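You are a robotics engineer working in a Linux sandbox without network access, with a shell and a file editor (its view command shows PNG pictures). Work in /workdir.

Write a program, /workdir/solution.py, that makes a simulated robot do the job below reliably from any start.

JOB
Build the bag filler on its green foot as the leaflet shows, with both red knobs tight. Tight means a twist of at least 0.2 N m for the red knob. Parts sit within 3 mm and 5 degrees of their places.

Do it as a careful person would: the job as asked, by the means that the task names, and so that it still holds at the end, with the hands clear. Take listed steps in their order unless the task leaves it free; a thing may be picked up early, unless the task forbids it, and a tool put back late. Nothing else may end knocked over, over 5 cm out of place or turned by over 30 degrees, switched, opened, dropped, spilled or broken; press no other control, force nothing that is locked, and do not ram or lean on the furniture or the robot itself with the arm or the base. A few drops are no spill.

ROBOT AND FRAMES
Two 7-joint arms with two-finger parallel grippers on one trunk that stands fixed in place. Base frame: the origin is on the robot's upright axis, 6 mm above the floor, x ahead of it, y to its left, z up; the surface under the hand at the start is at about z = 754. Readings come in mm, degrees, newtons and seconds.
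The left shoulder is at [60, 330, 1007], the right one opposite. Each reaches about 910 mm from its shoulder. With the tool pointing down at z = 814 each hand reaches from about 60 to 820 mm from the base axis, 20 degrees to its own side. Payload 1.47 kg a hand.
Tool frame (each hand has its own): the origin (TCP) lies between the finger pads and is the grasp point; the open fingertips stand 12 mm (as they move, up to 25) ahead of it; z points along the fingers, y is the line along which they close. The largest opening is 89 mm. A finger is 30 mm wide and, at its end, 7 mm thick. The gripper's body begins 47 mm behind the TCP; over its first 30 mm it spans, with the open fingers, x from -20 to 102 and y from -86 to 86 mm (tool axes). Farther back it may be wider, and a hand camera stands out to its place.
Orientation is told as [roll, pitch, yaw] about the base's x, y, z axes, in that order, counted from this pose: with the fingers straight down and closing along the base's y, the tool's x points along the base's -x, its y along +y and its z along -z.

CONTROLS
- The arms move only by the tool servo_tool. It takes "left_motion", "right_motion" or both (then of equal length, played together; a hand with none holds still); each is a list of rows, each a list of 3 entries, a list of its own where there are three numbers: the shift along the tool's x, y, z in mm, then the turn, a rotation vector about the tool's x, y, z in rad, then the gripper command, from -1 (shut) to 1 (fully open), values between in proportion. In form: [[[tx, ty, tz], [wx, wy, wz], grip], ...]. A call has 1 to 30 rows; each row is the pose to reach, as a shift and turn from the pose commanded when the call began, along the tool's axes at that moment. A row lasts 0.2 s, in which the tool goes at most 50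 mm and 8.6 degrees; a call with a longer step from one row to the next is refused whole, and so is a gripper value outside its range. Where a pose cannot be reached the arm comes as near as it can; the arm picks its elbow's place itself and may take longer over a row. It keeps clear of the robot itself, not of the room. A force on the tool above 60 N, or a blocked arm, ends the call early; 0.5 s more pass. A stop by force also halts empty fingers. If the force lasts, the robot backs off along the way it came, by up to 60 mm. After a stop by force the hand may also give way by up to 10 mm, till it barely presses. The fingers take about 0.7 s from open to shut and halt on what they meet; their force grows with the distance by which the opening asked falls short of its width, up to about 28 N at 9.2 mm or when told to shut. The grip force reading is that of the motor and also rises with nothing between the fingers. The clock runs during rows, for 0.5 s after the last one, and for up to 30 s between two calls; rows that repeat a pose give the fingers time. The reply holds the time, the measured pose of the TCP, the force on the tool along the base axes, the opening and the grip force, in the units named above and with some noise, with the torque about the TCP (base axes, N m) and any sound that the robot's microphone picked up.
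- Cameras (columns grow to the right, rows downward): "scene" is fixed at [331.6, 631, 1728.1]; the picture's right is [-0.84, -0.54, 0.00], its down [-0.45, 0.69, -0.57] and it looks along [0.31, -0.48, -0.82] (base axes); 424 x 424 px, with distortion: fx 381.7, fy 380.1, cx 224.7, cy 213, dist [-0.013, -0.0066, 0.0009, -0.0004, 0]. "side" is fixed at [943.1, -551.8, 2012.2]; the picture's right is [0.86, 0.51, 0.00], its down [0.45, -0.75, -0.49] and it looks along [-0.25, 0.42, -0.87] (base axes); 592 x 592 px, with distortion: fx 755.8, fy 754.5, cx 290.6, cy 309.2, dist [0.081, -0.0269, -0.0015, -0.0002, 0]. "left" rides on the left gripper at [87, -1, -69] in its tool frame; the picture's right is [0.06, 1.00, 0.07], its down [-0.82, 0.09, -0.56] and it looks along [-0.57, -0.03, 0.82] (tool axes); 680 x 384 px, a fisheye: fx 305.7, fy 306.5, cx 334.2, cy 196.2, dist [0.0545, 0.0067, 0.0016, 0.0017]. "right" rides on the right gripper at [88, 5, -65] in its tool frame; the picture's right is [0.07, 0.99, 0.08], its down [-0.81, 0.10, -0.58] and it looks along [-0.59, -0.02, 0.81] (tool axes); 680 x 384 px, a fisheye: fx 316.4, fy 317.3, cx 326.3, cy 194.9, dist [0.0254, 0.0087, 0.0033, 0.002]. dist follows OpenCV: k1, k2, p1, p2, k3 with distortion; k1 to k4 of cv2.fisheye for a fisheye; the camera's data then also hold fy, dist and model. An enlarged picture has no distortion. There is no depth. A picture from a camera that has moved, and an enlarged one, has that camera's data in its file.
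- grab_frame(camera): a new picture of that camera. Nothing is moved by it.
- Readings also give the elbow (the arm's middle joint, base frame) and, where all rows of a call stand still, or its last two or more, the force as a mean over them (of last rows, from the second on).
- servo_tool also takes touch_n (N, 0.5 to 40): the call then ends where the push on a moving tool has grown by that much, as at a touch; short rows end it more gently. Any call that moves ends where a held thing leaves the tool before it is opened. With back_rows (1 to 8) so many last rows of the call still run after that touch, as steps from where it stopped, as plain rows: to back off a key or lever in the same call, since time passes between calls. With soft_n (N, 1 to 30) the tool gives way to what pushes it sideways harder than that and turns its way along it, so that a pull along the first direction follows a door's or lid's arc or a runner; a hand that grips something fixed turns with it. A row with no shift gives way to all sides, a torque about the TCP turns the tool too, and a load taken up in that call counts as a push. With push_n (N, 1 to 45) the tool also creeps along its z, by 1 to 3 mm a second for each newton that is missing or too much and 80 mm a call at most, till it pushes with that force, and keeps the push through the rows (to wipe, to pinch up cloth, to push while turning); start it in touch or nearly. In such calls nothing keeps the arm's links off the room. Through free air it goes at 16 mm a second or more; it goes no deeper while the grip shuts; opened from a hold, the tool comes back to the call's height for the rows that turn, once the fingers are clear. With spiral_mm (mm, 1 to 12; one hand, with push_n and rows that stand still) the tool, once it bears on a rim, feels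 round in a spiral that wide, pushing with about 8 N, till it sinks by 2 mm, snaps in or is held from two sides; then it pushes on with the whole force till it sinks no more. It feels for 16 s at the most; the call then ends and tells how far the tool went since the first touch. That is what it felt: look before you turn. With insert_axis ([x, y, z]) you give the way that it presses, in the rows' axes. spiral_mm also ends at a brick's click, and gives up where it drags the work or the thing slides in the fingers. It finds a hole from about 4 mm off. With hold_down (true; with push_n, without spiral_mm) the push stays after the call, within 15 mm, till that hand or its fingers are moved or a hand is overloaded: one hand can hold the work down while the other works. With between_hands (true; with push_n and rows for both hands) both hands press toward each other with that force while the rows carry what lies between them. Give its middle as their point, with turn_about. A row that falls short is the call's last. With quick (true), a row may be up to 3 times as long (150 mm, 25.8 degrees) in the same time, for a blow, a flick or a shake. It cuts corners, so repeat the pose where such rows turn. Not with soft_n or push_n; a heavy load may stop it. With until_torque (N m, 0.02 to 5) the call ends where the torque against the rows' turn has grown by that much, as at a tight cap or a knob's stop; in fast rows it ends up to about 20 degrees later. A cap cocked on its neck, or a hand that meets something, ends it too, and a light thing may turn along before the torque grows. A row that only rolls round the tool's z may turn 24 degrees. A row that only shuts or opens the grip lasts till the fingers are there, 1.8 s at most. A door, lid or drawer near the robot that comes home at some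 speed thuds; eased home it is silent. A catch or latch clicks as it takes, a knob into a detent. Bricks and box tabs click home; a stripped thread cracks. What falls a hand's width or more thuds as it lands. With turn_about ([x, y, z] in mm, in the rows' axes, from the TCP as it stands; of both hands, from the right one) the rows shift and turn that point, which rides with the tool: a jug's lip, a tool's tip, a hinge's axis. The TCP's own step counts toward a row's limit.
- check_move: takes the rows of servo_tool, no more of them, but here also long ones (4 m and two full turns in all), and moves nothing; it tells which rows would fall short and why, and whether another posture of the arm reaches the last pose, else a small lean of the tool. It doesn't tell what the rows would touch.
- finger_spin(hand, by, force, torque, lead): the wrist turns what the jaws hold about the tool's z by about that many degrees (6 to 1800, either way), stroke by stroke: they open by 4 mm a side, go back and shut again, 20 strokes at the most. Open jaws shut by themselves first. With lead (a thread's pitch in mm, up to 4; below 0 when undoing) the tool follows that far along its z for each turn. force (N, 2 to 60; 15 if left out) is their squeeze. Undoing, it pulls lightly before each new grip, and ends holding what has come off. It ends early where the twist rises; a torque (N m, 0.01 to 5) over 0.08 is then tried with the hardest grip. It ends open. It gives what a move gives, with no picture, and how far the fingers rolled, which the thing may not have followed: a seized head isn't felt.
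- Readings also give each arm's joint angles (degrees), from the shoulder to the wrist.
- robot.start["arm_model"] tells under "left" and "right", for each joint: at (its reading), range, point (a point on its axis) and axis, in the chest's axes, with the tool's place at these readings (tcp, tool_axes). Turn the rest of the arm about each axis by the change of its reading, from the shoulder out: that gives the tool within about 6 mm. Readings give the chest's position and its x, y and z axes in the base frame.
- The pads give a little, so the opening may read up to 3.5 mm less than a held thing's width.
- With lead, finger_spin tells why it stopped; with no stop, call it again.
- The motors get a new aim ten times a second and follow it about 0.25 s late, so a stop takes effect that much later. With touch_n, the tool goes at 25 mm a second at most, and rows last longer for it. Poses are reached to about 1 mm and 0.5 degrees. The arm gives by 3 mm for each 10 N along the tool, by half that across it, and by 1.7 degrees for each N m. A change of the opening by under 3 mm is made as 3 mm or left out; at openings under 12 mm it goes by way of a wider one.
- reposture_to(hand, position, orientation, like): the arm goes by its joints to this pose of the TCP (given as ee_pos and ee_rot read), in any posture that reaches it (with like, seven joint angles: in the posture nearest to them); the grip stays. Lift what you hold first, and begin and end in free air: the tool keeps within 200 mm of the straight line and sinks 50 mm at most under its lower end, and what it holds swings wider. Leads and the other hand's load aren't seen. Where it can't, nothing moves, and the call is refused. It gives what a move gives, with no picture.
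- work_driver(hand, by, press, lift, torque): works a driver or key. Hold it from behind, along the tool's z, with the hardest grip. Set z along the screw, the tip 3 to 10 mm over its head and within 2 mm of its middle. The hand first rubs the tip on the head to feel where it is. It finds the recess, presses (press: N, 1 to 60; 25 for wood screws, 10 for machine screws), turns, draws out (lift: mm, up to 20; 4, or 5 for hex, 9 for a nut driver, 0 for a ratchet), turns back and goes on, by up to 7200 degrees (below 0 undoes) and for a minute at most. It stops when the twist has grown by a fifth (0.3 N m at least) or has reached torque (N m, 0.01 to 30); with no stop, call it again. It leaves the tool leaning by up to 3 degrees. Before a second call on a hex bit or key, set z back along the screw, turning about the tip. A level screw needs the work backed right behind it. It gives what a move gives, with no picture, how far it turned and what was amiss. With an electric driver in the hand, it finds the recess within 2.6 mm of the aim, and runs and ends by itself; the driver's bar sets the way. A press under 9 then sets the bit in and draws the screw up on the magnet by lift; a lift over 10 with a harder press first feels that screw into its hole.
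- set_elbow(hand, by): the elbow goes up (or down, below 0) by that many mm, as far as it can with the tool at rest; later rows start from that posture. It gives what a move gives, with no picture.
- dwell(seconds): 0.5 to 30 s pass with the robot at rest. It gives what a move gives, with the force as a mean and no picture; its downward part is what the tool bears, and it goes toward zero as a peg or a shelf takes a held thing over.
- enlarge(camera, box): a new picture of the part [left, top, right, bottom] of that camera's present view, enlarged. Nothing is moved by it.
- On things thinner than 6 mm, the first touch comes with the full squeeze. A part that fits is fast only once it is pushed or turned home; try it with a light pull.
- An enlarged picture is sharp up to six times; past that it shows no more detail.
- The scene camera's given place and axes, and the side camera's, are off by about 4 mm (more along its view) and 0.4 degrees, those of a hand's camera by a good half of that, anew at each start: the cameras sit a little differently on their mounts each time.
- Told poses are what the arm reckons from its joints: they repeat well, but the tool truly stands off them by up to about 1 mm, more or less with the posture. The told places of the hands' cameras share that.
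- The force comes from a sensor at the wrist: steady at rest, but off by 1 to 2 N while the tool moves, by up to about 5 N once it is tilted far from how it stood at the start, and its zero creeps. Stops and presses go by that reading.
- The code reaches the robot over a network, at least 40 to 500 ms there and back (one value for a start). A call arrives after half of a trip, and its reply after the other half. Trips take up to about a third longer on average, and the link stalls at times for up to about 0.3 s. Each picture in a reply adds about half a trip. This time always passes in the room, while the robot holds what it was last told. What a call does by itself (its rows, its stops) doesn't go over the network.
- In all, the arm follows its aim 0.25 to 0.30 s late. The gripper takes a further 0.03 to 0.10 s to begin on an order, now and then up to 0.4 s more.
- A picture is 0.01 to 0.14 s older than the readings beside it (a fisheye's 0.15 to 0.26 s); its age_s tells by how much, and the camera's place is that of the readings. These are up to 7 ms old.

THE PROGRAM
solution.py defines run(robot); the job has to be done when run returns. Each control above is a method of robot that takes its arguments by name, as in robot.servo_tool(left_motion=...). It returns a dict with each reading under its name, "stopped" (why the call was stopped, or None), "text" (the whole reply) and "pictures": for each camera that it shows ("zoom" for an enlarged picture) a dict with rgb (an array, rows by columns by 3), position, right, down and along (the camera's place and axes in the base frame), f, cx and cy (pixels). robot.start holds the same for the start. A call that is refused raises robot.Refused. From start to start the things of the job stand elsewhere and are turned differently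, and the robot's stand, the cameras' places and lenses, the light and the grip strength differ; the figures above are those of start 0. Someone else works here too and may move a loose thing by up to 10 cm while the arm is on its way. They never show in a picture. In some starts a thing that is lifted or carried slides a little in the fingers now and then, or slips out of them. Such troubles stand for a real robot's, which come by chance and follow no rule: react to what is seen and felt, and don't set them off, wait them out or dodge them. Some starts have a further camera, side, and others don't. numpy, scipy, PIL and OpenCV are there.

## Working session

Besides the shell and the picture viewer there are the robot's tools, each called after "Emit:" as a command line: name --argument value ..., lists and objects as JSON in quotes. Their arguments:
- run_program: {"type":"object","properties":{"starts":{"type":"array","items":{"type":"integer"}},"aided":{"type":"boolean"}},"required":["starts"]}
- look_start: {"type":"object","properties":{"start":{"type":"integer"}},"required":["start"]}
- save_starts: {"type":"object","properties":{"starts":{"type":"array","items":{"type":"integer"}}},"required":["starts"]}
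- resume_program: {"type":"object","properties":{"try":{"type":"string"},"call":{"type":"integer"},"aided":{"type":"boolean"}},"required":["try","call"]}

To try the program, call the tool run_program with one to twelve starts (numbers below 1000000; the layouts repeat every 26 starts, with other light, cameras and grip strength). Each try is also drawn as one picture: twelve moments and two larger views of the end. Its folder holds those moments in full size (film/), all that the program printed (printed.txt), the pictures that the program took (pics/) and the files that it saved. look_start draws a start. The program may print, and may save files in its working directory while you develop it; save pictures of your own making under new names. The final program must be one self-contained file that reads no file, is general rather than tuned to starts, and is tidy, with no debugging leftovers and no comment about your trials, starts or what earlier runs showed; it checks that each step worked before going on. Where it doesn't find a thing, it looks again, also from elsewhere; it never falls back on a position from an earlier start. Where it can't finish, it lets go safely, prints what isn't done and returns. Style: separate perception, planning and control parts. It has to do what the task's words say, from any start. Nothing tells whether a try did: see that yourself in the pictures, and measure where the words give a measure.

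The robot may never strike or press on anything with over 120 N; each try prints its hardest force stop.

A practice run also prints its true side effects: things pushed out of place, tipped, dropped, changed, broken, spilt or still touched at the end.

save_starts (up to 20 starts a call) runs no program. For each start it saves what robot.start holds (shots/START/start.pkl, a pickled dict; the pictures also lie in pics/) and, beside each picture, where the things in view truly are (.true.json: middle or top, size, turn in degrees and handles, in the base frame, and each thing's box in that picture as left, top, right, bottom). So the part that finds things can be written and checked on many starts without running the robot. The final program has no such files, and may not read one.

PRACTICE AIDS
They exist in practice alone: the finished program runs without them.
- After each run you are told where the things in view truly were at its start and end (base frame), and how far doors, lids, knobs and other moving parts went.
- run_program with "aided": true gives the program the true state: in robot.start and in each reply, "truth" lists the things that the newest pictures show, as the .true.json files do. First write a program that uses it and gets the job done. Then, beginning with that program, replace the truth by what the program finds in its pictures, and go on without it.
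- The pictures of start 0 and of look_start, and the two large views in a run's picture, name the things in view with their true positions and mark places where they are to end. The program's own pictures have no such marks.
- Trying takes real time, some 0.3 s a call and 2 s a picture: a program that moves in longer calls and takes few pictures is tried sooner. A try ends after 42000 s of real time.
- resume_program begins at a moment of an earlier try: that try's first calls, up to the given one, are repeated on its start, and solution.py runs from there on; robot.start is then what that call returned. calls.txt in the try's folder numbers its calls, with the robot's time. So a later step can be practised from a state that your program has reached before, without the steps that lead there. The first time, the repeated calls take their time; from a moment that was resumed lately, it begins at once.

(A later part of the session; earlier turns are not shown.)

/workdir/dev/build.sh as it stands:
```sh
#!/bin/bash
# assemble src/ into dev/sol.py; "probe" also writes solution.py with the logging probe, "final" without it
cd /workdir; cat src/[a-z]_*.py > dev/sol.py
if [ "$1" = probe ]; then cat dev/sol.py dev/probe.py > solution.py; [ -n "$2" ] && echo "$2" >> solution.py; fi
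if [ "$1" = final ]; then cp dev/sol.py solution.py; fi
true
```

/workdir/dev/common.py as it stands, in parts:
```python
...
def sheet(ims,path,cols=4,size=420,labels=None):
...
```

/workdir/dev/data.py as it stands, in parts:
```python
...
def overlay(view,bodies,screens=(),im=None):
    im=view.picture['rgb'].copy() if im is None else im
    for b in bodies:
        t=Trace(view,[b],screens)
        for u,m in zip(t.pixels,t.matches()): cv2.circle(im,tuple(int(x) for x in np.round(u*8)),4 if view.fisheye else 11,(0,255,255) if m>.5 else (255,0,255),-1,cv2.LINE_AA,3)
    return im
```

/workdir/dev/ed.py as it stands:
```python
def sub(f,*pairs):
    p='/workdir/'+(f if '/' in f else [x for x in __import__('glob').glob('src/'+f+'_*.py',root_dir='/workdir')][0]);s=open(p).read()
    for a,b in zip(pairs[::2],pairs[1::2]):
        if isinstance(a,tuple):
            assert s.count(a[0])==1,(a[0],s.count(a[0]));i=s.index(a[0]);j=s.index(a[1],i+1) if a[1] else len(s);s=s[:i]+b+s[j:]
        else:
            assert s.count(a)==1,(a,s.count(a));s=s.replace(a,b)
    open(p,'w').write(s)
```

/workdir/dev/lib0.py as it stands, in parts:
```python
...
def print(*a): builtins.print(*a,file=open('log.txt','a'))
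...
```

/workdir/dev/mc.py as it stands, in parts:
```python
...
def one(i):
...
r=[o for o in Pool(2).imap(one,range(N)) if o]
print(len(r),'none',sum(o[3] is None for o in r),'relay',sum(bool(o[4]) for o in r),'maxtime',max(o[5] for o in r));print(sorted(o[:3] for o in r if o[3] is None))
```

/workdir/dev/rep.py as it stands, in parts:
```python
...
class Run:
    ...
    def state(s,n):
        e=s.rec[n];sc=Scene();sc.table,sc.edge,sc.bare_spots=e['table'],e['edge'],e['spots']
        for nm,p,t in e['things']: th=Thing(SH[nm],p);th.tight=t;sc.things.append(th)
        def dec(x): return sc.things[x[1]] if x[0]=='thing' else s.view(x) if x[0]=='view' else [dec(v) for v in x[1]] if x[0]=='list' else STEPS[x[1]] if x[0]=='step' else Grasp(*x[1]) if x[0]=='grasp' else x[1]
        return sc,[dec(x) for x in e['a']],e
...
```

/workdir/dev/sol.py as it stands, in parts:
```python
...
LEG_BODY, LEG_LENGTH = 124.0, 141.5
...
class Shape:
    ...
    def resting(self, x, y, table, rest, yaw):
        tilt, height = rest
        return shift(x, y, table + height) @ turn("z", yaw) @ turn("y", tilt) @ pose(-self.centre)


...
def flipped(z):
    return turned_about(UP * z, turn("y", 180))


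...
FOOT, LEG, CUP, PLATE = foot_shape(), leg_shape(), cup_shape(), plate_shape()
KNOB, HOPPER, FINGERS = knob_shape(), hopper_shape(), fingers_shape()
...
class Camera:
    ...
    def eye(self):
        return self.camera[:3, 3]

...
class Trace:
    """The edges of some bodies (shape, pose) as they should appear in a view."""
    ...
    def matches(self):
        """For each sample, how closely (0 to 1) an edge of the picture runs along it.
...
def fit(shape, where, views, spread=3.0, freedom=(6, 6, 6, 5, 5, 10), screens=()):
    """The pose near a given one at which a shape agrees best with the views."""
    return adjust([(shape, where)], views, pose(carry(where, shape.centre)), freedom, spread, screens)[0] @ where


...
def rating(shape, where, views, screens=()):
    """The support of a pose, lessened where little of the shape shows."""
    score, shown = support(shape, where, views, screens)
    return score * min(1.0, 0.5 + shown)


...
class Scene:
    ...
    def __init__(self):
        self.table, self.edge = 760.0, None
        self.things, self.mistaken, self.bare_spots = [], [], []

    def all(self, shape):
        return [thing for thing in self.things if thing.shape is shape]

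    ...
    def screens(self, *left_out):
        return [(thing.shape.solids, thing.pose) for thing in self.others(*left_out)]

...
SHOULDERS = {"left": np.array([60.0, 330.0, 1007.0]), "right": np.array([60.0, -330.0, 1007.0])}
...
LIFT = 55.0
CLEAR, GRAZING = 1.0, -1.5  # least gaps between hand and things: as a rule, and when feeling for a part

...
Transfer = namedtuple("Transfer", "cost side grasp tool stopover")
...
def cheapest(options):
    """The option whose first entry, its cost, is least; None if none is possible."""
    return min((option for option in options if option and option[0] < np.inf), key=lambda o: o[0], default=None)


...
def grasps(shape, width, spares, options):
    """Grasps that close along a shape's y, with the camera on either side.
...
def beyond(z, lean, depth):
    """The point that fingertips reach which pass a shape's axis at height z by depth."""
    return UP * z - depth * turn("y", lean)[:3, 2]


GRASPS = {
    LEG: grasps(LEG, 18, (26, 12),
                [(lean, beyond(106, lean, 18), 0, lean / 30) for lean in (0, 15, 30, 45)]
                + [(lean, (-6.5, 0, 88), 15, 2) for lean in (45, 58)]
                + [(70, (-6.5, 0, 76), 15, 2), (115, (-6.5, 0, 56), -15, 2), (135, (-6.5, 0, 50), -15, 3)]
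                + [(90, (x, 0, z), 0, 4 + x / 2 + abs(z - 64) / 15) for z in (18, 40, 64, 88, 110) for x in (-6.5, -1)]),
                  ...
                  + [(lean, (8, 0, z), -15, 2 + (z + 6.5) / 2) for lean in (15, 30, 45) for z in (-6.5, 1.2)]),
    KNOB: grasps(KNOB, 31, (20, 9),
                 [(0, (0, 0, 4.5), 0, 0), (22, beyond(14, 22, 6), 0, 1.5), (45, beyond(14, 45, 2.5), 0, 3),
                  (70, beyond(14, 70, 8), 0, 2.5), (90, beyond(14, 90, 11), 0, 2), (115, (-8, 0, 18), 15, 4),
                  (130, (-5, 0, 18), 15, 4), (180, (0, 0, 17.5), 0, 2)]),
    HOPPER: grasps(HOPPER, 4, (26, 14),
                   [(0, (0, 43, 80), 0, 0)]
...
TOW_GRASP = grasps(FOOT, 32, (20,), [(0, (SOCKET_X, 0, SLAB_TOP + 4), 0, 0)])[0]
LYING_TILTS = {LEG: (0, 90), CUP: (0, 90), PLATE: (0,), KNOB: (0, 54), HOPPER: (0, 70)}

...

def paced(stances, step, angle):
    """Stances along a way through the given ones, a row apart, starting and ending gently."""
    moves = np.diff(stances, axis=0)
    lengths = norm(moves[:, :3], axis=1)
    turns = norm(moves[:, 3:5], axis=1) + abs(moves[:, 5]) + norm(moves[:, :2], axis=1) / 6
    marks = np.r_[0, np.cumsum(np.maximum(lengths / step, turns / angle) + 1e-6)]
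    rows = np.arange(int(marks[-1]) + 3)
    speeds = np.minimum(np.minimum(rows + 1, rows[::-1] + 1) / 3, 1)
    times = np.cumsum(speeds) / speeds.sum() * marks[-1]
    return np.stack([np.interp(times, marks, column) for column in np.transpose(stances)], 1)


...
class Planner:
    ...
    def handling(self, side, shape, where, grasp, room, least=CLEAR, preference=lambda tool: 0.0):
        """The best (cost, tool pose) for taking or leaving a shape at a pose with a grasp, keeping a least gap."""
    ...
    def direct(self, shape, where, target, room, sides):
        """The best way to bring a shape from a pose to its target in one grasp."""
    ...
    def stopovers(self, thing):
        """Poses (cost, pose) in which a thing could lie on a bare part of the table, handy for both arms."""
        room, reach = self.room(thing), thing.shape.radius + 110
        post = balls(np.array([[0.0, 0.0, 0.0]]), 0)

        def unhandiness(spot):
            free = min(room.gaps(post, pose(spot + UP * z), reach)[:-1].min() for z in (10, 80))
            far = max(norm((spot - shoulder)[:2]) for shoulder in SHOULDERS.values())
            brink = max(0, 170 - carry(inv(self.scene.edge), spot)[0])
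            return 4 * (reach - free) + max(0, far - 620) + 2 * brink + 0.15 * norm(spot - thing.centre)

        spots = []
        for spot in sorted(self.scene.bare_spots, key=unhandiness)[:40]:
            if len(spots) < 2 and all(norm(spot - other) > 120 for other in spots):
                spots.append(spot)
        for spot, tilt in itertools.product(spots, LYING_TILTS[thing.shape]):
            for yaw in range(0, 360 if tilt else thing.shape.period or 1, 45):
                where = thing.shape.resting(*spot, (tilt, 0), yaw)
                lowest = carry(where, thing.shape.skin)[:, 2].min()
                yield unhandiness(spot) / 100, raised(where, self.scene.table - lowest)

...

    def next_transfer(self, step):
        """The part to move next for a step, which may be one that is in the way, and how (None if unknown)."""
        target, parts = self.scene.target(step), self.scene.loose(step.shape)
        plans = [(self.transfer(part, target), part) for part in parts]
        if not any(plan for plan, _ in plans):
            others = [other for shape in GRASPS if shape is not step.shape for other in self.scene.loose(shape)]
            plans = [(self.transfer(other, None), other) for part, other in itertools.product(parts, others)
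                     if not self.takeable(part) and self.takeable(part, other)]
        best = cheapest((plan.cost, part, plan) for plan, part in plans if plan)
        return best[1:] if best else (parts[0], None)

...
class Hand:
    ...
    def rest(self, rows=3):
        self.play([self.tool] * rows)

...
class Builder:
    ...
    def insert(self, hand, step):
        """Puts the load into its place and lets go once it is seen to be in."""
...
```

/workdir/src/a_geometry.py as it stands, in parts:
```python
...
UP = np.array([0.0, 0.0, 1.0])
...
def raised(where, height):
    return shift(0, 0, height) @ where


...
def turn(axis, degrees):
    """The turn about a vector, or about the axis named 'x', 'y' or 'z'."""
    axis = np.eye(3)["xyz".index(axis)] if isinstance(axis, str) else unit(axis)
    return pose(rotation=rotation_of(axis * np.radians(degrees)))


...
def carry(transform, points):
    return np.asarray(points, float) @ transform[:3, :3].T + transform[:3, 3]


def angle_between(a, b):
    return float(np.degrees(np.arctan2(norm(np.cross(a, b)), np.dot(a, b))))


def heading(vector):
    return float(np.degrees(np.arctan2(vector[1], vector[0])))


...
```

```bash
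cd /workdir && python - <<'E'
import sys;sys.path.insert(0,'dev')
from ed import sub
sub('e',
('''    KNOB: grasps(KNOB, 31''','''    HOPPER: grasps(HOPPER, 4'''),
'''    KNOB: grasps(KNOB, 31, (20, 9),
                 [(0, (0, 0, 4.5), 0, 0)]
                 + [(lean, beyond(14, lean, depth), 0, 14 / depth) for lean in range(15, 121, 15) for depth in (8, 4.5)]
                 + [(lean, beyond(11, lean, 4), 8, 4) for lean in (120, 135, 150)] + [(180, (0, 0, 17.5), 0, 2)]),
''',
('''LYING_TILTS = ''','''def paced'''),
'''# The tilts at which a part may be let go on the table, each with the tilt at which it comes to rest.
LAYINGS = {LEG: {0: 0, 90: 90}, CUP: {0: 0, 90: 90}, PLATE: {0: 0}, HOPPER: {0: 0, 70: 70},
           KNOB: {0: 0, 18: 0, 50: 50, 68: 50, 100: 90}}


def equivalents(shape, where):
    """The poses in which a shape is just as it is at this one. A tilted knob counts as round."""
    spins = np.arange(0, 360, shape.period or 15)
    if shape.period <= KNOB.period and abs(where[2, 2]) < 0.96:
        spins = heading(where[2, :2]) + np.add.outer((0, 180), np.arange(-45, 46, 7.5)).ravel()
    return [where @ turn("z", spin) for spin in spins]


''',
'''        """Poses (cost, pose) in which a thing could lie on a bare part of the table, handy for both arms."""''',
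'''        """Ways to lay a thing on a bare part of the table, handy for both arms: (cost, pose let go, pose at rest)."""''',
('''        for spot, tilt in itertools.product(spots, LYING_TILTS''','''    def next_transfer'''),
'''        for spot, (tilt, settled) in itertools.product(spots, LAYINGS[thing.shape].items()):
            for yaw in range(0, 360 if tilt else thing.shape.period or 1, 45):
                yield unhandiness(spot) / 100 + (tilt != settled), lying(spot, tilt, yaw), lying(spot, settled, yaw)

    def transfer(self, thing, target, sides=tuple(SHOULDERS)):
        """How to move a part: to its target, else to a stopover on the way; with no target, just aside."""
        shape, room = thing.shape, self.room(thing)
        best = None if target is None else self.direct(shape, thing.pose, target, room, sides)
        if best:
            return best
        picks = [(side, grasp, self.handling(side, shape, thing.pose, grasp, room, GRAZING))
                 for side in sides for grasp in GRASPS[shape]]
        picks = sorted((Transfer(grasp.cost + pick[0], side, grasp, pick[1], None) for side, grasp, pick in picks if pick),
                       key=lambda pick: pick.cost)
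        for cost, where, settled in self.stopovers(thing):
            first = None
            for pick in picks:
                if all(cost + pick.cost < other.cost for other in (first, best) if other):
                    lay = self.handling(pick.side, shape, raised(where, 2), pick.grasp, room)
                    first = cheapest([first, lay and pick._replace(cost=cost + pick.cost + lay[0], stopover=where)])
            if first and target is not None:
                second = self.direct(shape, settled, target, room, SHOULDERS)
                further = DETOUR + angle_between(UP, settled[:3, 2]) / 4
                first = first._replace(cost=first.cost + (second.cost if second else further))
            best = cheapest([best, first])
        return best

''',
'''        spots = []
        for spot in sorted(''','''        def lying(spot, tilt, yaw):
            where = thing.shape.resting(*spot, (tilt, 0), yaw)
            return raised(where, self.scene.table - carry(where, thing.shape.skin)[:, 2].min())

        spots = []
        for spot in sorted(''',
'''CLEAR, GRAZING =''','''DETOUR = 30.0  # the cost of a stopover from which a part needs yet another
CLEAR, GRAZING =''')
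E
dev/build.sh; cd dev; sed -i "s/'relay',sum(bool(o\[4\]) for o in r),/'relay',sum(bool(o[4]) for o in r),'detour',sum((o[3] or 0)>30 for o in r),/" mc.py; for t in 50 90 180; do python mc.py k $t 420 780 30; done
```

```text
16 none 1 relay 15 detour 2 maxtime 26
[(623, -1, 315)]
16 none 1 relay 15 detour 4 maxtime 24
[(623, -1, 315)]
16 none 2 relay 14 detour 14 maxtime 4
[(623, -1, 315), (775, -177, 284)]
```

```bash
cd /workdir && dev/lg 016_start128 | grep -n "TROUBLE\|DROP\|> pick" | cut -c1-110; dev/lg 016_start115 | grep -n "TROUBLE\|DROP\|> pick" | cut -c1-110
```

```text
23:153s #71 > pick left leg cost 0.0 lean 0 at [-0. 0. 113.3] open 44 relay False 
28:172s #80 DROP leg 5 22
29:177s #83 TROUBLE the leg slipped out of the fingers
49:281s #138 > pick left leg cost 0.0 lean 0 at [-0. 0. 113.3] open 44 relay False 
54:302s #148 DROP leg 3 13
55:307s #151 TROUBLE the leg slipped out of the fingers
75:449s #230 > pick left leg cost 18.4 lean 135 at [22. 0. 42.7] open 44 relay True 
86:509s #256 > pick left leg cost 7.2 lean 58 at [22.9 0. 88.7] open 44 relay False 
102:569s #286 > pick left leg cost 15.4 lean 90 at [18.8 0. 88. ] open 44 relay True 
114:634s #314 > pick right leg cost 7.3 lean 45 at [22. 0. 95.3] open 44 relay False 
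131:695s #344 > pick right cup cost 7.7 lean 45 at [5.4 0. 85.4] open 62 relay False 
136:713s #353 DROP cup 10 30
137:719s #356 TROUBLE the cup slipped out of the fingers
159:812s #385 > pick right cup cost 8.6 lean 58 at [6.5 0. 84. ] open 78 relay False 
199:908s #443 TROUBLE the cup does not go in
224:987s #474 > pick right cup cost 7.8 lean 58 at [6.5 0. 84. ] open 78 relay False 
270:1090s #539 TROUBLE the cup does not go in
295:1172s #571 > pick right cup cost 8.1 lean 58 at [6.5 0. 84. ] open 78 relay False 
334:1268s #628 TROUBLE the cup does not go in
359:1337s #659 > pick right cup cost 8.0 lean 58 at [6.5 0. 84. ] open 78 relay False 
400:1432s #717 TROUBLE the cup does not go in
425:1504s #748 > pick right cup cost 8.0 lean 58 at [6.5 0. 84. ] open 78 relay False 
471:1621s #816 > pick right plate cost 7.3 lean 0 at [-0. 0. 23.8] open 74 relay False 
476:1636s #825 DROP plate 11 24
477:1642s #828 TROUBLE the plate slipped out of the fingers
500:1694s #851 > pick left plate cost 9.6 lean 0 at [28. 0. 23.8] open 74 relay False 
534:1766s #897 TROUBLE the bridge plate does not go in
560:1829s #928 > pick left plate cost 6.4 lean 0 at [-0. 0. 23.8] open 74 relay False 
594:1899s #974 TROUBLE the bridge plate does not go in
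620:1965s #1004 > pick left plate cost 6.3 lean 0 at [-0. 0. 23.8] open 74 relay False 
654:2036s #1050 TROUBLE the bridge plate does not go in
680:2100s #1081 > pick left plate cost 6.1 lean 0 at [-0. 0. 23.8] open 74 relay False 
714:2170s #1127 TROUBLE the bridge plate does not go in
740:2235s #1156 > pick left plate cost 6.3 lean 0 at [-0. 0. 23.8] open 74 relay False 
774:2306s #1202 TROUBLE the bridge plate does not go in
800:2368s #1232 > pick left plate cost 6.4 lean 0 at [-0. 0. 23.8] open 74 relay False 
834:2438s #1278 TROUBLE the bridge plate does not go in
860:2504s #1308 > pick left plate cost 6.3 lean 0 at [-0. 0. 23.8] open 74 relay False 
894:2575s #1354 TROUBLE the bridge plate does not go in
920:2639s #1385 > pick left plate cost 6.3 lean 0 at [-0. 0. 23.8] open 74 relay False 
954:2710s #1431 TROUBLE the bridge plate does not go in
980:2776s #1462 > pick left plate cost 6.3 lean 0 at [-0. 0. 23.8] open 74 relay False 
1014:2847s #1508 TROUBLE the bridge plate does not go in
23:213s #92 > pick left leg cost 1.1 lean 15 at [1.9 0. 113.1] open 44 relay False 
28:233s #101 DROP leg 1 15
29:238s #104 TROUBLE the leg slipped out of the fingers
49:307s #138 > pick left leg cost 0.9 lean 15 at [1.9 0. 113.1] open 44 relay False 
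54:327s #147 DROP leg 8 15
55:334s #150 TROUBLE the leg slipped out of the fingers
75:461s #215 > pick left leg cost 1.5 lean 15 at [1.9 0. 113.1] open 44 relay False 
80:484s #225 TROUBLE the leg slipped out of the fingers
100:562s #264 > pick right leg cost 0.0 lean 0 at [-0. 0. 113.3] open 44 relay False 
116:632s #294 > pick left leg cost 7.4 lean 45 at [22. 0. 95.3] open 44 relay False 
133:710s #324 > pick right cup cost 0.4 lean 0 at [-0. 0. 87.6] open 78 relay False 
138:727s #333 DROP cup 12 29
139:736s #336 TROUBLE the cup slipped out of the fingers
161:844s #386 > pick right cup cost 8.4 lean 58 at [6.5 0. 84. ] open 78 relay False 
195:932s #433 TROUBLE the cup does not go in
220:1026s #469 > pick left cup cost 6.9 lean 58 at [6.5 0. 84. ] open 78 relay False 
238:1112s #502 > pick right plate cost 1.8 lean 0 at [-0. 0. 16.1] open 74 relay False 
243:1129s #511 DROP plate 4 21
244:1136s #514 TROUBLE the plate slipped out of the fingers
267:1207s #541 > pick right plate cost 15.8 lean 0 at [-0. 0. 23.8] open 74 relay False 
269:1229s #550 TROUBLE the fingers closed to 8 mm on the plate
292:1304s #576 TROUBLE there is no way to take the plate
315:1375s #601 TROUBLE there is no way to take the plate
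338:1446s #626 > pick right plate cost 17.3 lean 0 at [-0. 0. 23.8] open 74 relay False 
340:1467s #635 TROUBLE the fingers closed to 8 mm on the plate
375:1581s #673 TROUBLE there is no way to take the plate
398:1652s #698 TROUBLE there is no way to take the plate
421:1723s #723 TROUBLE there is no way to take the plate
444:1793s #748 TROUBLE there is no way to take the plate
467:1863s #773 TROUBLE there is no way to take the plate
490:1934s #798 TROUBLE there is no way to take the plate
513:2005s #823 TROUBLE there is no way to take the plate
```

```bash
cd /workdir && V=1 W=175 dev/lg 016_start128 393 425 | grep -v '> ' | sed 's/ J \[.*\] / /' | cut -c1-150; echo; W=175 dev/lg 016_start128 912 974 | grep -v '> '
```

```text
831s #393 . r 2 [621.7 -97.7 811.0] [0.2 31.8 162.3] F [0.4 0.4 0.1] [-0.05 0.04 -0.04] w 52.0 
834s #394 . r 13 {touch_n: 12} [621.8 -97.8 865.9] [0.2 31.7 162.3] F [0.4 0.3 -0.2] [-0.03 0.05 -0.04] w 52.0 
834s #395 =refit_held[64] pic150 1.02 0s cup@[654.2 -108.3 859.3] tilt 89.5 err [-0.8 -0.3 -0.7] (90) moved 0.4 0.2
841s #396 . r 26 [585.2 50.0 885.4] [0.1 -57.6 125.6] F [0.2 0.8 -0.1] [-0.09 -0.04 0.09] w 52.0 
841s #397 =refit_held[65] pic151 0.99 0s cup@[581.5 55. 851.4] tilt 0.2 err [-0.5 -0. 0.4] (1) moved 0.2 0.3
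841s #397 =refit_built[66] pic151 0.73 0s foot@[580.5 55. 779.4] tilt 0.0 err [-0.5 0. -0.6] (0) moved 0.5 0.1
843s #398 . r 5 {touch_n: 4} [583.3 50.2 873.1] [0.1 -57.6 125.6] F [0.3 0.7 -0.1] [-0.08 -0.03 0.09] w 52.0 
844s #399 . r 3 {touch_n: 4} [584.5 50.1 868.8] [0.1 -57.6 125.6] F [0.3 0.8 -0.2] [-0.09 -0.04 0.1] w 52.0 
845s #400 . r 2 {touch_n: 4} [584.5 49.1 866.7] [0.1 -57.6 125.6] F [0.3 0.8 0.1] [-0.11 -0.04 0.09] w 52.0 
848s #401 . r 12 {touch_n: 3.5} [584.3 50.5 857.7] [0.1 -57.7 125.6] F [0.4 0.8 0.6] [-0.05 0.0 0.09] w 52.0 stopped in row 11 (right hand): the force
848s #401 lower 1.28
848s #402 =refit_held[67] pic152 0.91 0s cup@[580.6 55.6 827.8] tilt 0.2 err [-0.4 -0.4 4.8] (1) moved 4.1 0.0
851s #403 . r 7 [584.2 49.7 885.6] [0.0 -57.6 125.7] F [0.3 0.7 -0.1] [-0.08 -0.03 0.09] w 52.0 
852s #404 . r 4 [583.8 49.6 880.7] [0.1 -57.6 125.6] F [0.2 0.7 -0.1] [-0.09 -0.05 0.08] w 52.0 
852s #405 =refit_held[68] pic153 0.87 0s cup@[580.2 55. 846.2] tilt 0.7 err [-0.8 -0. 0.2] (1) moved 4.6 0.6
852s #405 =refit_built[69] pic153 0.81 0s foot@[580.9 54.8 779.5] tilt 0.0 err [-0.1 -0.2 -0.5] (0) moved 0.5 0.0
854s #406 . r 3 {touch_n: 4} [585.5 48.8 874.7] [0.5 -58.4 125.8] F [0.3 0.7 0.0] [-0.1 -0.05 0.09] w 52.0 
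856s #407 . r 3 {touch_n: 4} [585.7 49.0 868.7] [0.5 -58.4 125.7] F [0.2 0.8 -0.1] [-0.09 -0.04 0.09] w 52.0 
857s #408 . r 2 {touch_n: 4} [584.6 49.1 866.5] [0.5 -58.4 125.8] F [0.3 0.7 0.0] [-0.09 -0.05 0.09] w 52.0 
860s #409 . r 11 {touch_n: 3.5} [584.6 49.3 857.5] [0.4 -58.4 125.8] F [0.3 0.8 0.9] [-0.11 -0.08 0.07] w 52.0 stopped in row 10 (right hand): the for
860s #409 lower 0.59
860s #410 =refit_held[70] pic154 0.9 0s cup@[580.6 54.5 828.6] tilt 0.9 err [-0.4 -0.5 5.6] (0) moved 5.6 0.7
862s #411 . r 7 [584.6 49.4 885.2] [0.5 -58.4 125.8] F [0.2 0.8 -0.2] [-0.09 -0.05 0.08] w 52.0 
864s #412 . r 4 [585.3 49.8 881.4] [0.5 -57.5 125.4] F [0.3 0.8 0.0] [-0.1 -0.03 0.09] w 52.0 
864s #413 =refit_held[71] pic155 0.87 0s cup@[581.4 54.6 847.6] tilt 0.2 err [-0.6 -0.4 0.6] (1) moved 4.8 0.2
864s #413 =refit_built[72] pic155 0.78 0s foot@[580.7 54.8 779.7] tilt 0.0 err [-0.3 -0.2 -0.3] (0) moved 0.3 0.0
866s #414 . r 3 {touch_n: 4} [585.0 49.8 873.4] [0.6 -57.5 125.4] F [0.1 0.8 0.0] [-0.1 -0.06 0.07] w 52.0 
867s #415 . r 3 {touch_n: 4} [587.2 50.9 868.1] [0.5 -57.5 125.4] F [0.2 0.8 -0.1] [-0.09 -0.04 0.09] w 52.0 
868s #416 . r 2 {touch_n: 4} [585.5 50.0 866.7] [0.5 -57.5 125.4] F [0.3 0.7 0.0] [-0.08 -0.05 0.1] w 52.0 
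871s #417 . r 12 {touch_n: 3.5} [585.4 50.4 857.8] [0.6 -57.6 125.4] F [-0.3 0.9 1.0] [-0.07 0.01 0.1] w 52.0 stopped in row 10 (right hand): the forc
871s #417 lower 1.37
871s #418 =refit_held[73] pic156 0.89 0s cup@[581.4 55.4 828.4] tilt 0.8 err [-0.6 -0.6 5.4] (1) moved 4.3 0.7
874s #419 . r 7 [586.6 49.7 885.3] [0.5 -57.5 125.5] F [0.2 0.7 -0.1] [-0.08 -0.04 0.08] w 52.0 
875s #420 . r 4 [584.6 49.7 881.1] [0.5 -58.4 125.2] F [0.2 0.7 0.0] [-0.09 -0.05 0.08] w 52.0 
875s #421 =refit_held[74] pic157 0.89 0s cup@[580.1 55.4 846.8] tilt 0.3 err [-0.9 0.4 -0.2] (0) moved 5.0 0.3
875s #421 =refit_built[75] pic157 0.79 0s foot@[580.8 54.9 779.6] tilt 0.0 err [-0.2 -0.1 -0.4] (0) moved 0.2 0.0
877s #422 . r 3 {touch_n: 4} [584.0 49.5 873.5] [0.6 -58.4 125.2] F [0.2 0.7 0.0] [-0.1 -0.05 0.09] w 52.0 
878s #423 . r 3 {touch_n: 4} [584.3 49.6 869.3] [0.6 -58.4 125.2] F [0.3 0.8 -0.1] [-0.09 -0.03 0.1] w 52.0 
880s #424 . r 2 {touch_n: 4} [583.0 49.4 867.2] [0.6 -58.4 125.2] F [0.3 0.6 0.0] [-0.08 -0.03 0.08] w 52.0 
882s #425 . r 12 {touch_n: 3.5} [584.3 49.8 857.7] [0.5 -58.4 125.3] F [0.3 0.9 0.8] [-0.08 -0.07 0.08] w 52.0 stopped in row 11 (right hand): the for
882s #425 lower 0.85

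1797s #916 =refit[234] pic298 0.79 1s leg block@[615.6 292.2 772.4] tilt 0.0 err [0.6 2.2 0.4] (0) moved 0.3 0.7
1797s #916 =refit[235] pic298 0.88 1s hopper board@[743.7 -161.8 783.4] tilt 0.0 moved 0.3 1.0
1797s #916 =survey[233] pic298 None 5s 
 leg@[516.9 11.2 843.2] tilt 0.1 err [-0.1 3.2 -0.8] (0) 
 leg@[646.1 103. 843.2] tilt 0.3 err [0.1 2. -0.8] (180) 
 cup@[583. 58.1 821.7] tilt 0.6 err [1. 2.1 -1.3] (0) 
 foot@[581.8 57.9 778.9] tilt 0.0 err [0.8 2.9 -1.1] (0) 
 hopper@[845.9 -13.9 791.5] tilt 69.7 err [0.9 1.1 -1.5] (70) 
 plate@[410.5 212.3 765.6] tilt 0.6 err [0.5 3.3 -1.4] (0) 
 leg block@[615.6 292.2 772.4] tilt 0.0 err [0.6 2.2 0.4] (0) 
 knob@[586.5 280.5 791.8] tilt 2.9 err [1.5 2.5 -0.2] (0) 
 knob@[586.5 295.8 784. ] tilt 64.4 err [1.5 17.8 -8. ] (0) 
 hopper board@[743.7 -161.8 783.4] tilt 0.0 
1819s #923 =refit_foot[236] pic300 0.74 cam [0. -0. -0.] [-0.5 -0. -0.5] 1s foot@[581.1 56.4 778.2] tilt 0.0 err [0.1 1.4 -1.8] (0) moved 1.7 0.1
1819s #923 =refit_mounted[237] pic300 1.0 0s leg@[645.8 101.3 842.5] tilt 0.3 err [-0.2 0.3 -1.5] (180) moved 0.2 1.7
1819s #923 =refit_mounted[238] pic300 1.0 0s leg@[515.9 10.1 842.5] tilt 0.0 err [-1.1 2.1 -1.5] (0) moved 0.2 0.2
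1819s #923 =refit_mounted[239] pic300 1.0 0s cup@[582.3 56.8 820.9] tilt 0.5 err [0.3 0.8 -2.1] (0) moved 0.2 0.1
1829s #928 =refit[241] pic302 0.77 0s plate@[409.7 210.2 764.7] tilt 0.0 err [-0.3 1.2 -2.3] (0) moved 2.5 0.6
1829s #928 =pin_down[240] pic302 1.0 0s plate@[409.7 210.2 764.7] tilt 0.0 err [-0.3 1.2 -2.3] (0) moved 2.5 0.6
1834s #931 =refit[242] pic303 0.77 0s plate@[409.6 210.3 764.7] tilt 0.0 err [-0.4 1.3 -2.3] (0) moved 0.1 0.0
1843s #937 =refit_held[243] pic304 0.99 0s plate@[409.7 210.5 819. ] tilt 0.2 err [-0.3 1.5 -2. ] (0) moved 0.5 0.2
1848s #939 =refit_held[244] pic305 1.01 0s plate@[579.8 54.5 940.4] tilt 0.3 err [-0.2 1.5 -3.6] (0) moved 0.3 0.1
1848s #939 =refit_built[245] pic305 0.81 0s foot@[580.9 56.7 778.2] tilt 0.0 err [-0.1 1.7 -1.8] (0) moved 0.3 0.0
1855s #943 lower 14.64
1857s #945 =refit_held[246] pic306 1.0 0s plate@[580.8 55.4 940. ] tilt 0.5 err [-0.2 1.4 -4. ] (0) moved 0.3 0.1
1857s #945 =refit_built[247] pic306 0.82 0s foot@[581. 56.8 778.2] tilt 0.0 err [0. 1.8 -1.8] (0) moved 0.2 0.0
1863s #949 lower 15.80
1865s #951 =refit_held[248] pic307 1.01 0s plate@[581.1 56. 939.9] tilt 0.3 err [0.1 1. -4.1] (0) moved 0.2 0.1
1865s #951 =refit_built[249] pic307 0.84 0s foot@[580.9 56.9 778.2] tilt 0.0 err [-0.1 1.9 -1.8] (0) moved 0.2 0.0
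1872s #955 lower 14.90
1874s #957 =refit_held[250] pic308 1.01 0s plate@[581.3 56. 939.8] tilt 0.4 err [0.3 1. -3.2] (1) moved 0.3 0.1
1874s #957 =refit_built[251] pic308 0.82 0s foot@[581. 56.9 778.2] tilt 0.0 err [0. 1.9 -1.8] (0) moved 0.2 0.0
1880s #961 lower 15.95
1882s #963 =refit_held[252] pic309 1.01 0s plate@[579.5 55.9 940.2] tilt 0.5 moved 0.2 0.0
1882s #963 =refit_built[253] pic309 0.81 0s foot@[581.1 57. 778.2] tilt 0.0 moved 0.2 0.0
1889s #967 lower 15.98
1891s #969 =refit_held[254] pic310 1.0 0s plate@[580.3 57.8 940.2] tilt 0.4 err [0.3 1.8 -3.8] (1) moved 0.5 0.1
1891s #969 =refit_built[255] pic310 0.84 0s foot@[581.2 57.1 778.2] tilt 0.0 err [0.2 2.1 -1.8] (0) moved 0.1 0.0
1897s #973 lower 15.76
1899s #974 TROUBLE the bridge plate does not go in
```

```bash
cd /workdir && W=175 dev/lg 016_start128 200 330 | grep  'leg@\|pick'
```

```text
 leg@[711.5 226.9 769.7] tilt 89.3 err [1.5 -0.1 -1.3] (90) 
 leg@[647.1 234.6 852.2] tilt 0.1 err [1.1 0.6 0.2] (0) 
449s #230 =refit[22] pic104 0.9 0s leg@[645.6 236.3 833. ] tilt 179.8 err [-0.4 2.3 -19. ] (0) moved 17.8 179.7
449s #230 =pin_down[21] pic104 1.0 0s leg@[645.6 236.3 833. ] tilt 179.8 err [-0.4 2.3 -19. ] (0) moved 17.8 179.7
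449s #230 > pick left leg cost 18.4 lean 135 at [22. 0. 42.7] open 44 relay True 
457s #233 =refit[23] pic105 0.83 0s leg@[645.4 236.2 832.9] tilt 179.7 err [-0.6 2.2 -19.1] (0) moved 0.3 0.9
467s #239 =refit_held[24] pic106 0.73 0s leg@[646.3 236.6 887.8] tilt 179.2 err [-0.7 2.6 -19.2] (0) moved 0.6 0.5
509s #256 =refit[27] pic110 0.76 0s leg@[410. 211.6 769.2] tilt 90.2 err [12. 13.6 -1.8] (90) moved 1.9 1.6
509s #256 =pin_down[26] pic110 1.0 0s leg@[410. 211.6 769.2] tilt 90.2 err [12. 13.6 -1.8] (90) moved 1.9 1.6
509s #256 > pick left leg cost 7.2 lean 58 at [22.9 0. 88.7] open 44 relay False 
514s #259 =refit[28] pic111 0.71 0s leg@[409.9 211.7 768.7] tilt 90.0 err [11.9 13.7 -2.3] (90) moved 0.5 0.2
524s #265 =refit_held[29] pic112 0.79 0s leg@[410.3 211.2 823.6] tilt 90.0 err [12.3 14.2 -2.4] (90) moved 0.5 0.6
531s #267 =refit_held[30] pic113 0.8 0s leg@[646.4 102.8 887.3] tilt 0.5 err [-0.6 1.8 15.3] (179) moved 0.4 0.2
540s #273 =refit_held[32] pic114 0.76 0s leg@[645.8 104.4 859.1] tilt 0.3 err [-0.2 2.4 15.1] (179) moved 0.2 0.2
561s #282 =refit_mounted[34] pic116 1.0 0s leg@[646.8 102.8 841.2] tilt 0.3 err [0.8 1.8 -2.8] (180) moved 0.6 0.8
569s #286 =refit[36] pic118 0.82 0s leg@[710. 229.5 767.3] tilt 90.3 err [-0. 2.5 -3.7] (90) moved 3.8 9.0
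569s #286 =pin_down[35] pic118 1.0 0s leg@[710. 229.5 767.3] tilt 90.3 err [-0. 2.5 -3.7] (90) moved 3.8 9.0
569s #286 > pick left leg cost 15.4 lean 90 at [18.8 0. 88. ] open 44 relay True 
578s #289 =refit[37] pic119 0.79 0s leg@[709.9 229.6 767.3] tilt 90.3 err [-0.1 2.6 -3.7] (90) moved 0.1 0.1
588s #295 =refit_held[38] pic120 0.98 0s leg@[732. 229.6 822.2] tilt 89.8 err [0. 2.6 -4.8] (90) moved 0.4 0.4
625s #310 =refit_mounted[40] pic122 1.0 0s leg@[646.3 101. 843.1] tilt 0.1 err [0.3 0. -0.9] (180) moved 0.7 0.3
634s #314 =refit[42] pic124 0.75 0s leg@[410.4 206.8 769.3] tilt 89.8 err [-0.6 -1.2 -1.7] (90) moved 2.4 1.9
634s #314 =pin_down[41] pic124 1.0 0s leg@[410.4 206.8 769.3] tilt 89.8 err [-0.6 -1.2 -1.7] (90) moved 2.4 1.9
634s #314 > pick right leg cost 7.3 lean 45 at [22. 0. 95.3] open 44 relay False 
639s #317 =refit[43] pic125 0.67 0s leg@[410.4 206.8 769.3] tilt 89.8 err [-0.6 -1.2 -1.7] (90) moved 0.1 0.0
650s #323 =refit_held[44] pic126 1.09 0s leg@[410.3 207.5 825. ] tilt 90.7 err [-0.7 -0.5 -1. ] (90) moved 0.9 1.1
656s #325 =refit_held[45] pic127 1.0 0s leg@[516.6 7.4 888.9] tilt 0.4 err [0.6 -0.6 -0.1] (0) moved 0.1 0.3
```

```bash
cd /workdir/dev && cat > x1.py <<'E'
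from rep import *
R=Run('016_start128');ims=[]
for n in (21,26):
    sc,a,e=R.state(n);th=a[0];i=sc.things.index(th);w=e['after'][i][1]
    for v in a[1]:
        for tw in (np.eye(4),flipped(LEG_BODY/2)):
            ww=fit(LEG,w@tw,a[1],1.0,screens=sc.screens(th))
            t=Trace(v,[(LEG,ww)],sc.screens(th));z=carry(inv(ww),t.points)[:,2];print(n,len(z),(z>124.5).sum(),t.matches()[z>124.5].sum().round(1),rating(LEG,ww,a[1],sc.screens(th)))
        ims.append(overlay(v,[(LEG,ww)],sc.screens(th)))
sheet(ims,'z.jpg',2,680,list(range(4)))
E
python x1.py
```

```text
21 73 0 0.0 0.9033754034513638
21 86 17 11.4 0.893805166422684
21 66 0 0.0 0.9033754034513638
21 81 18 13.1 0.893805166422684
26 115 12 1.0 0.7582351856105205
26 122 17 9.6 0.8080139202223243
26 118 17 0.0 0.7582351856105205
26 114 10 3.2 0.8080139202223243
```

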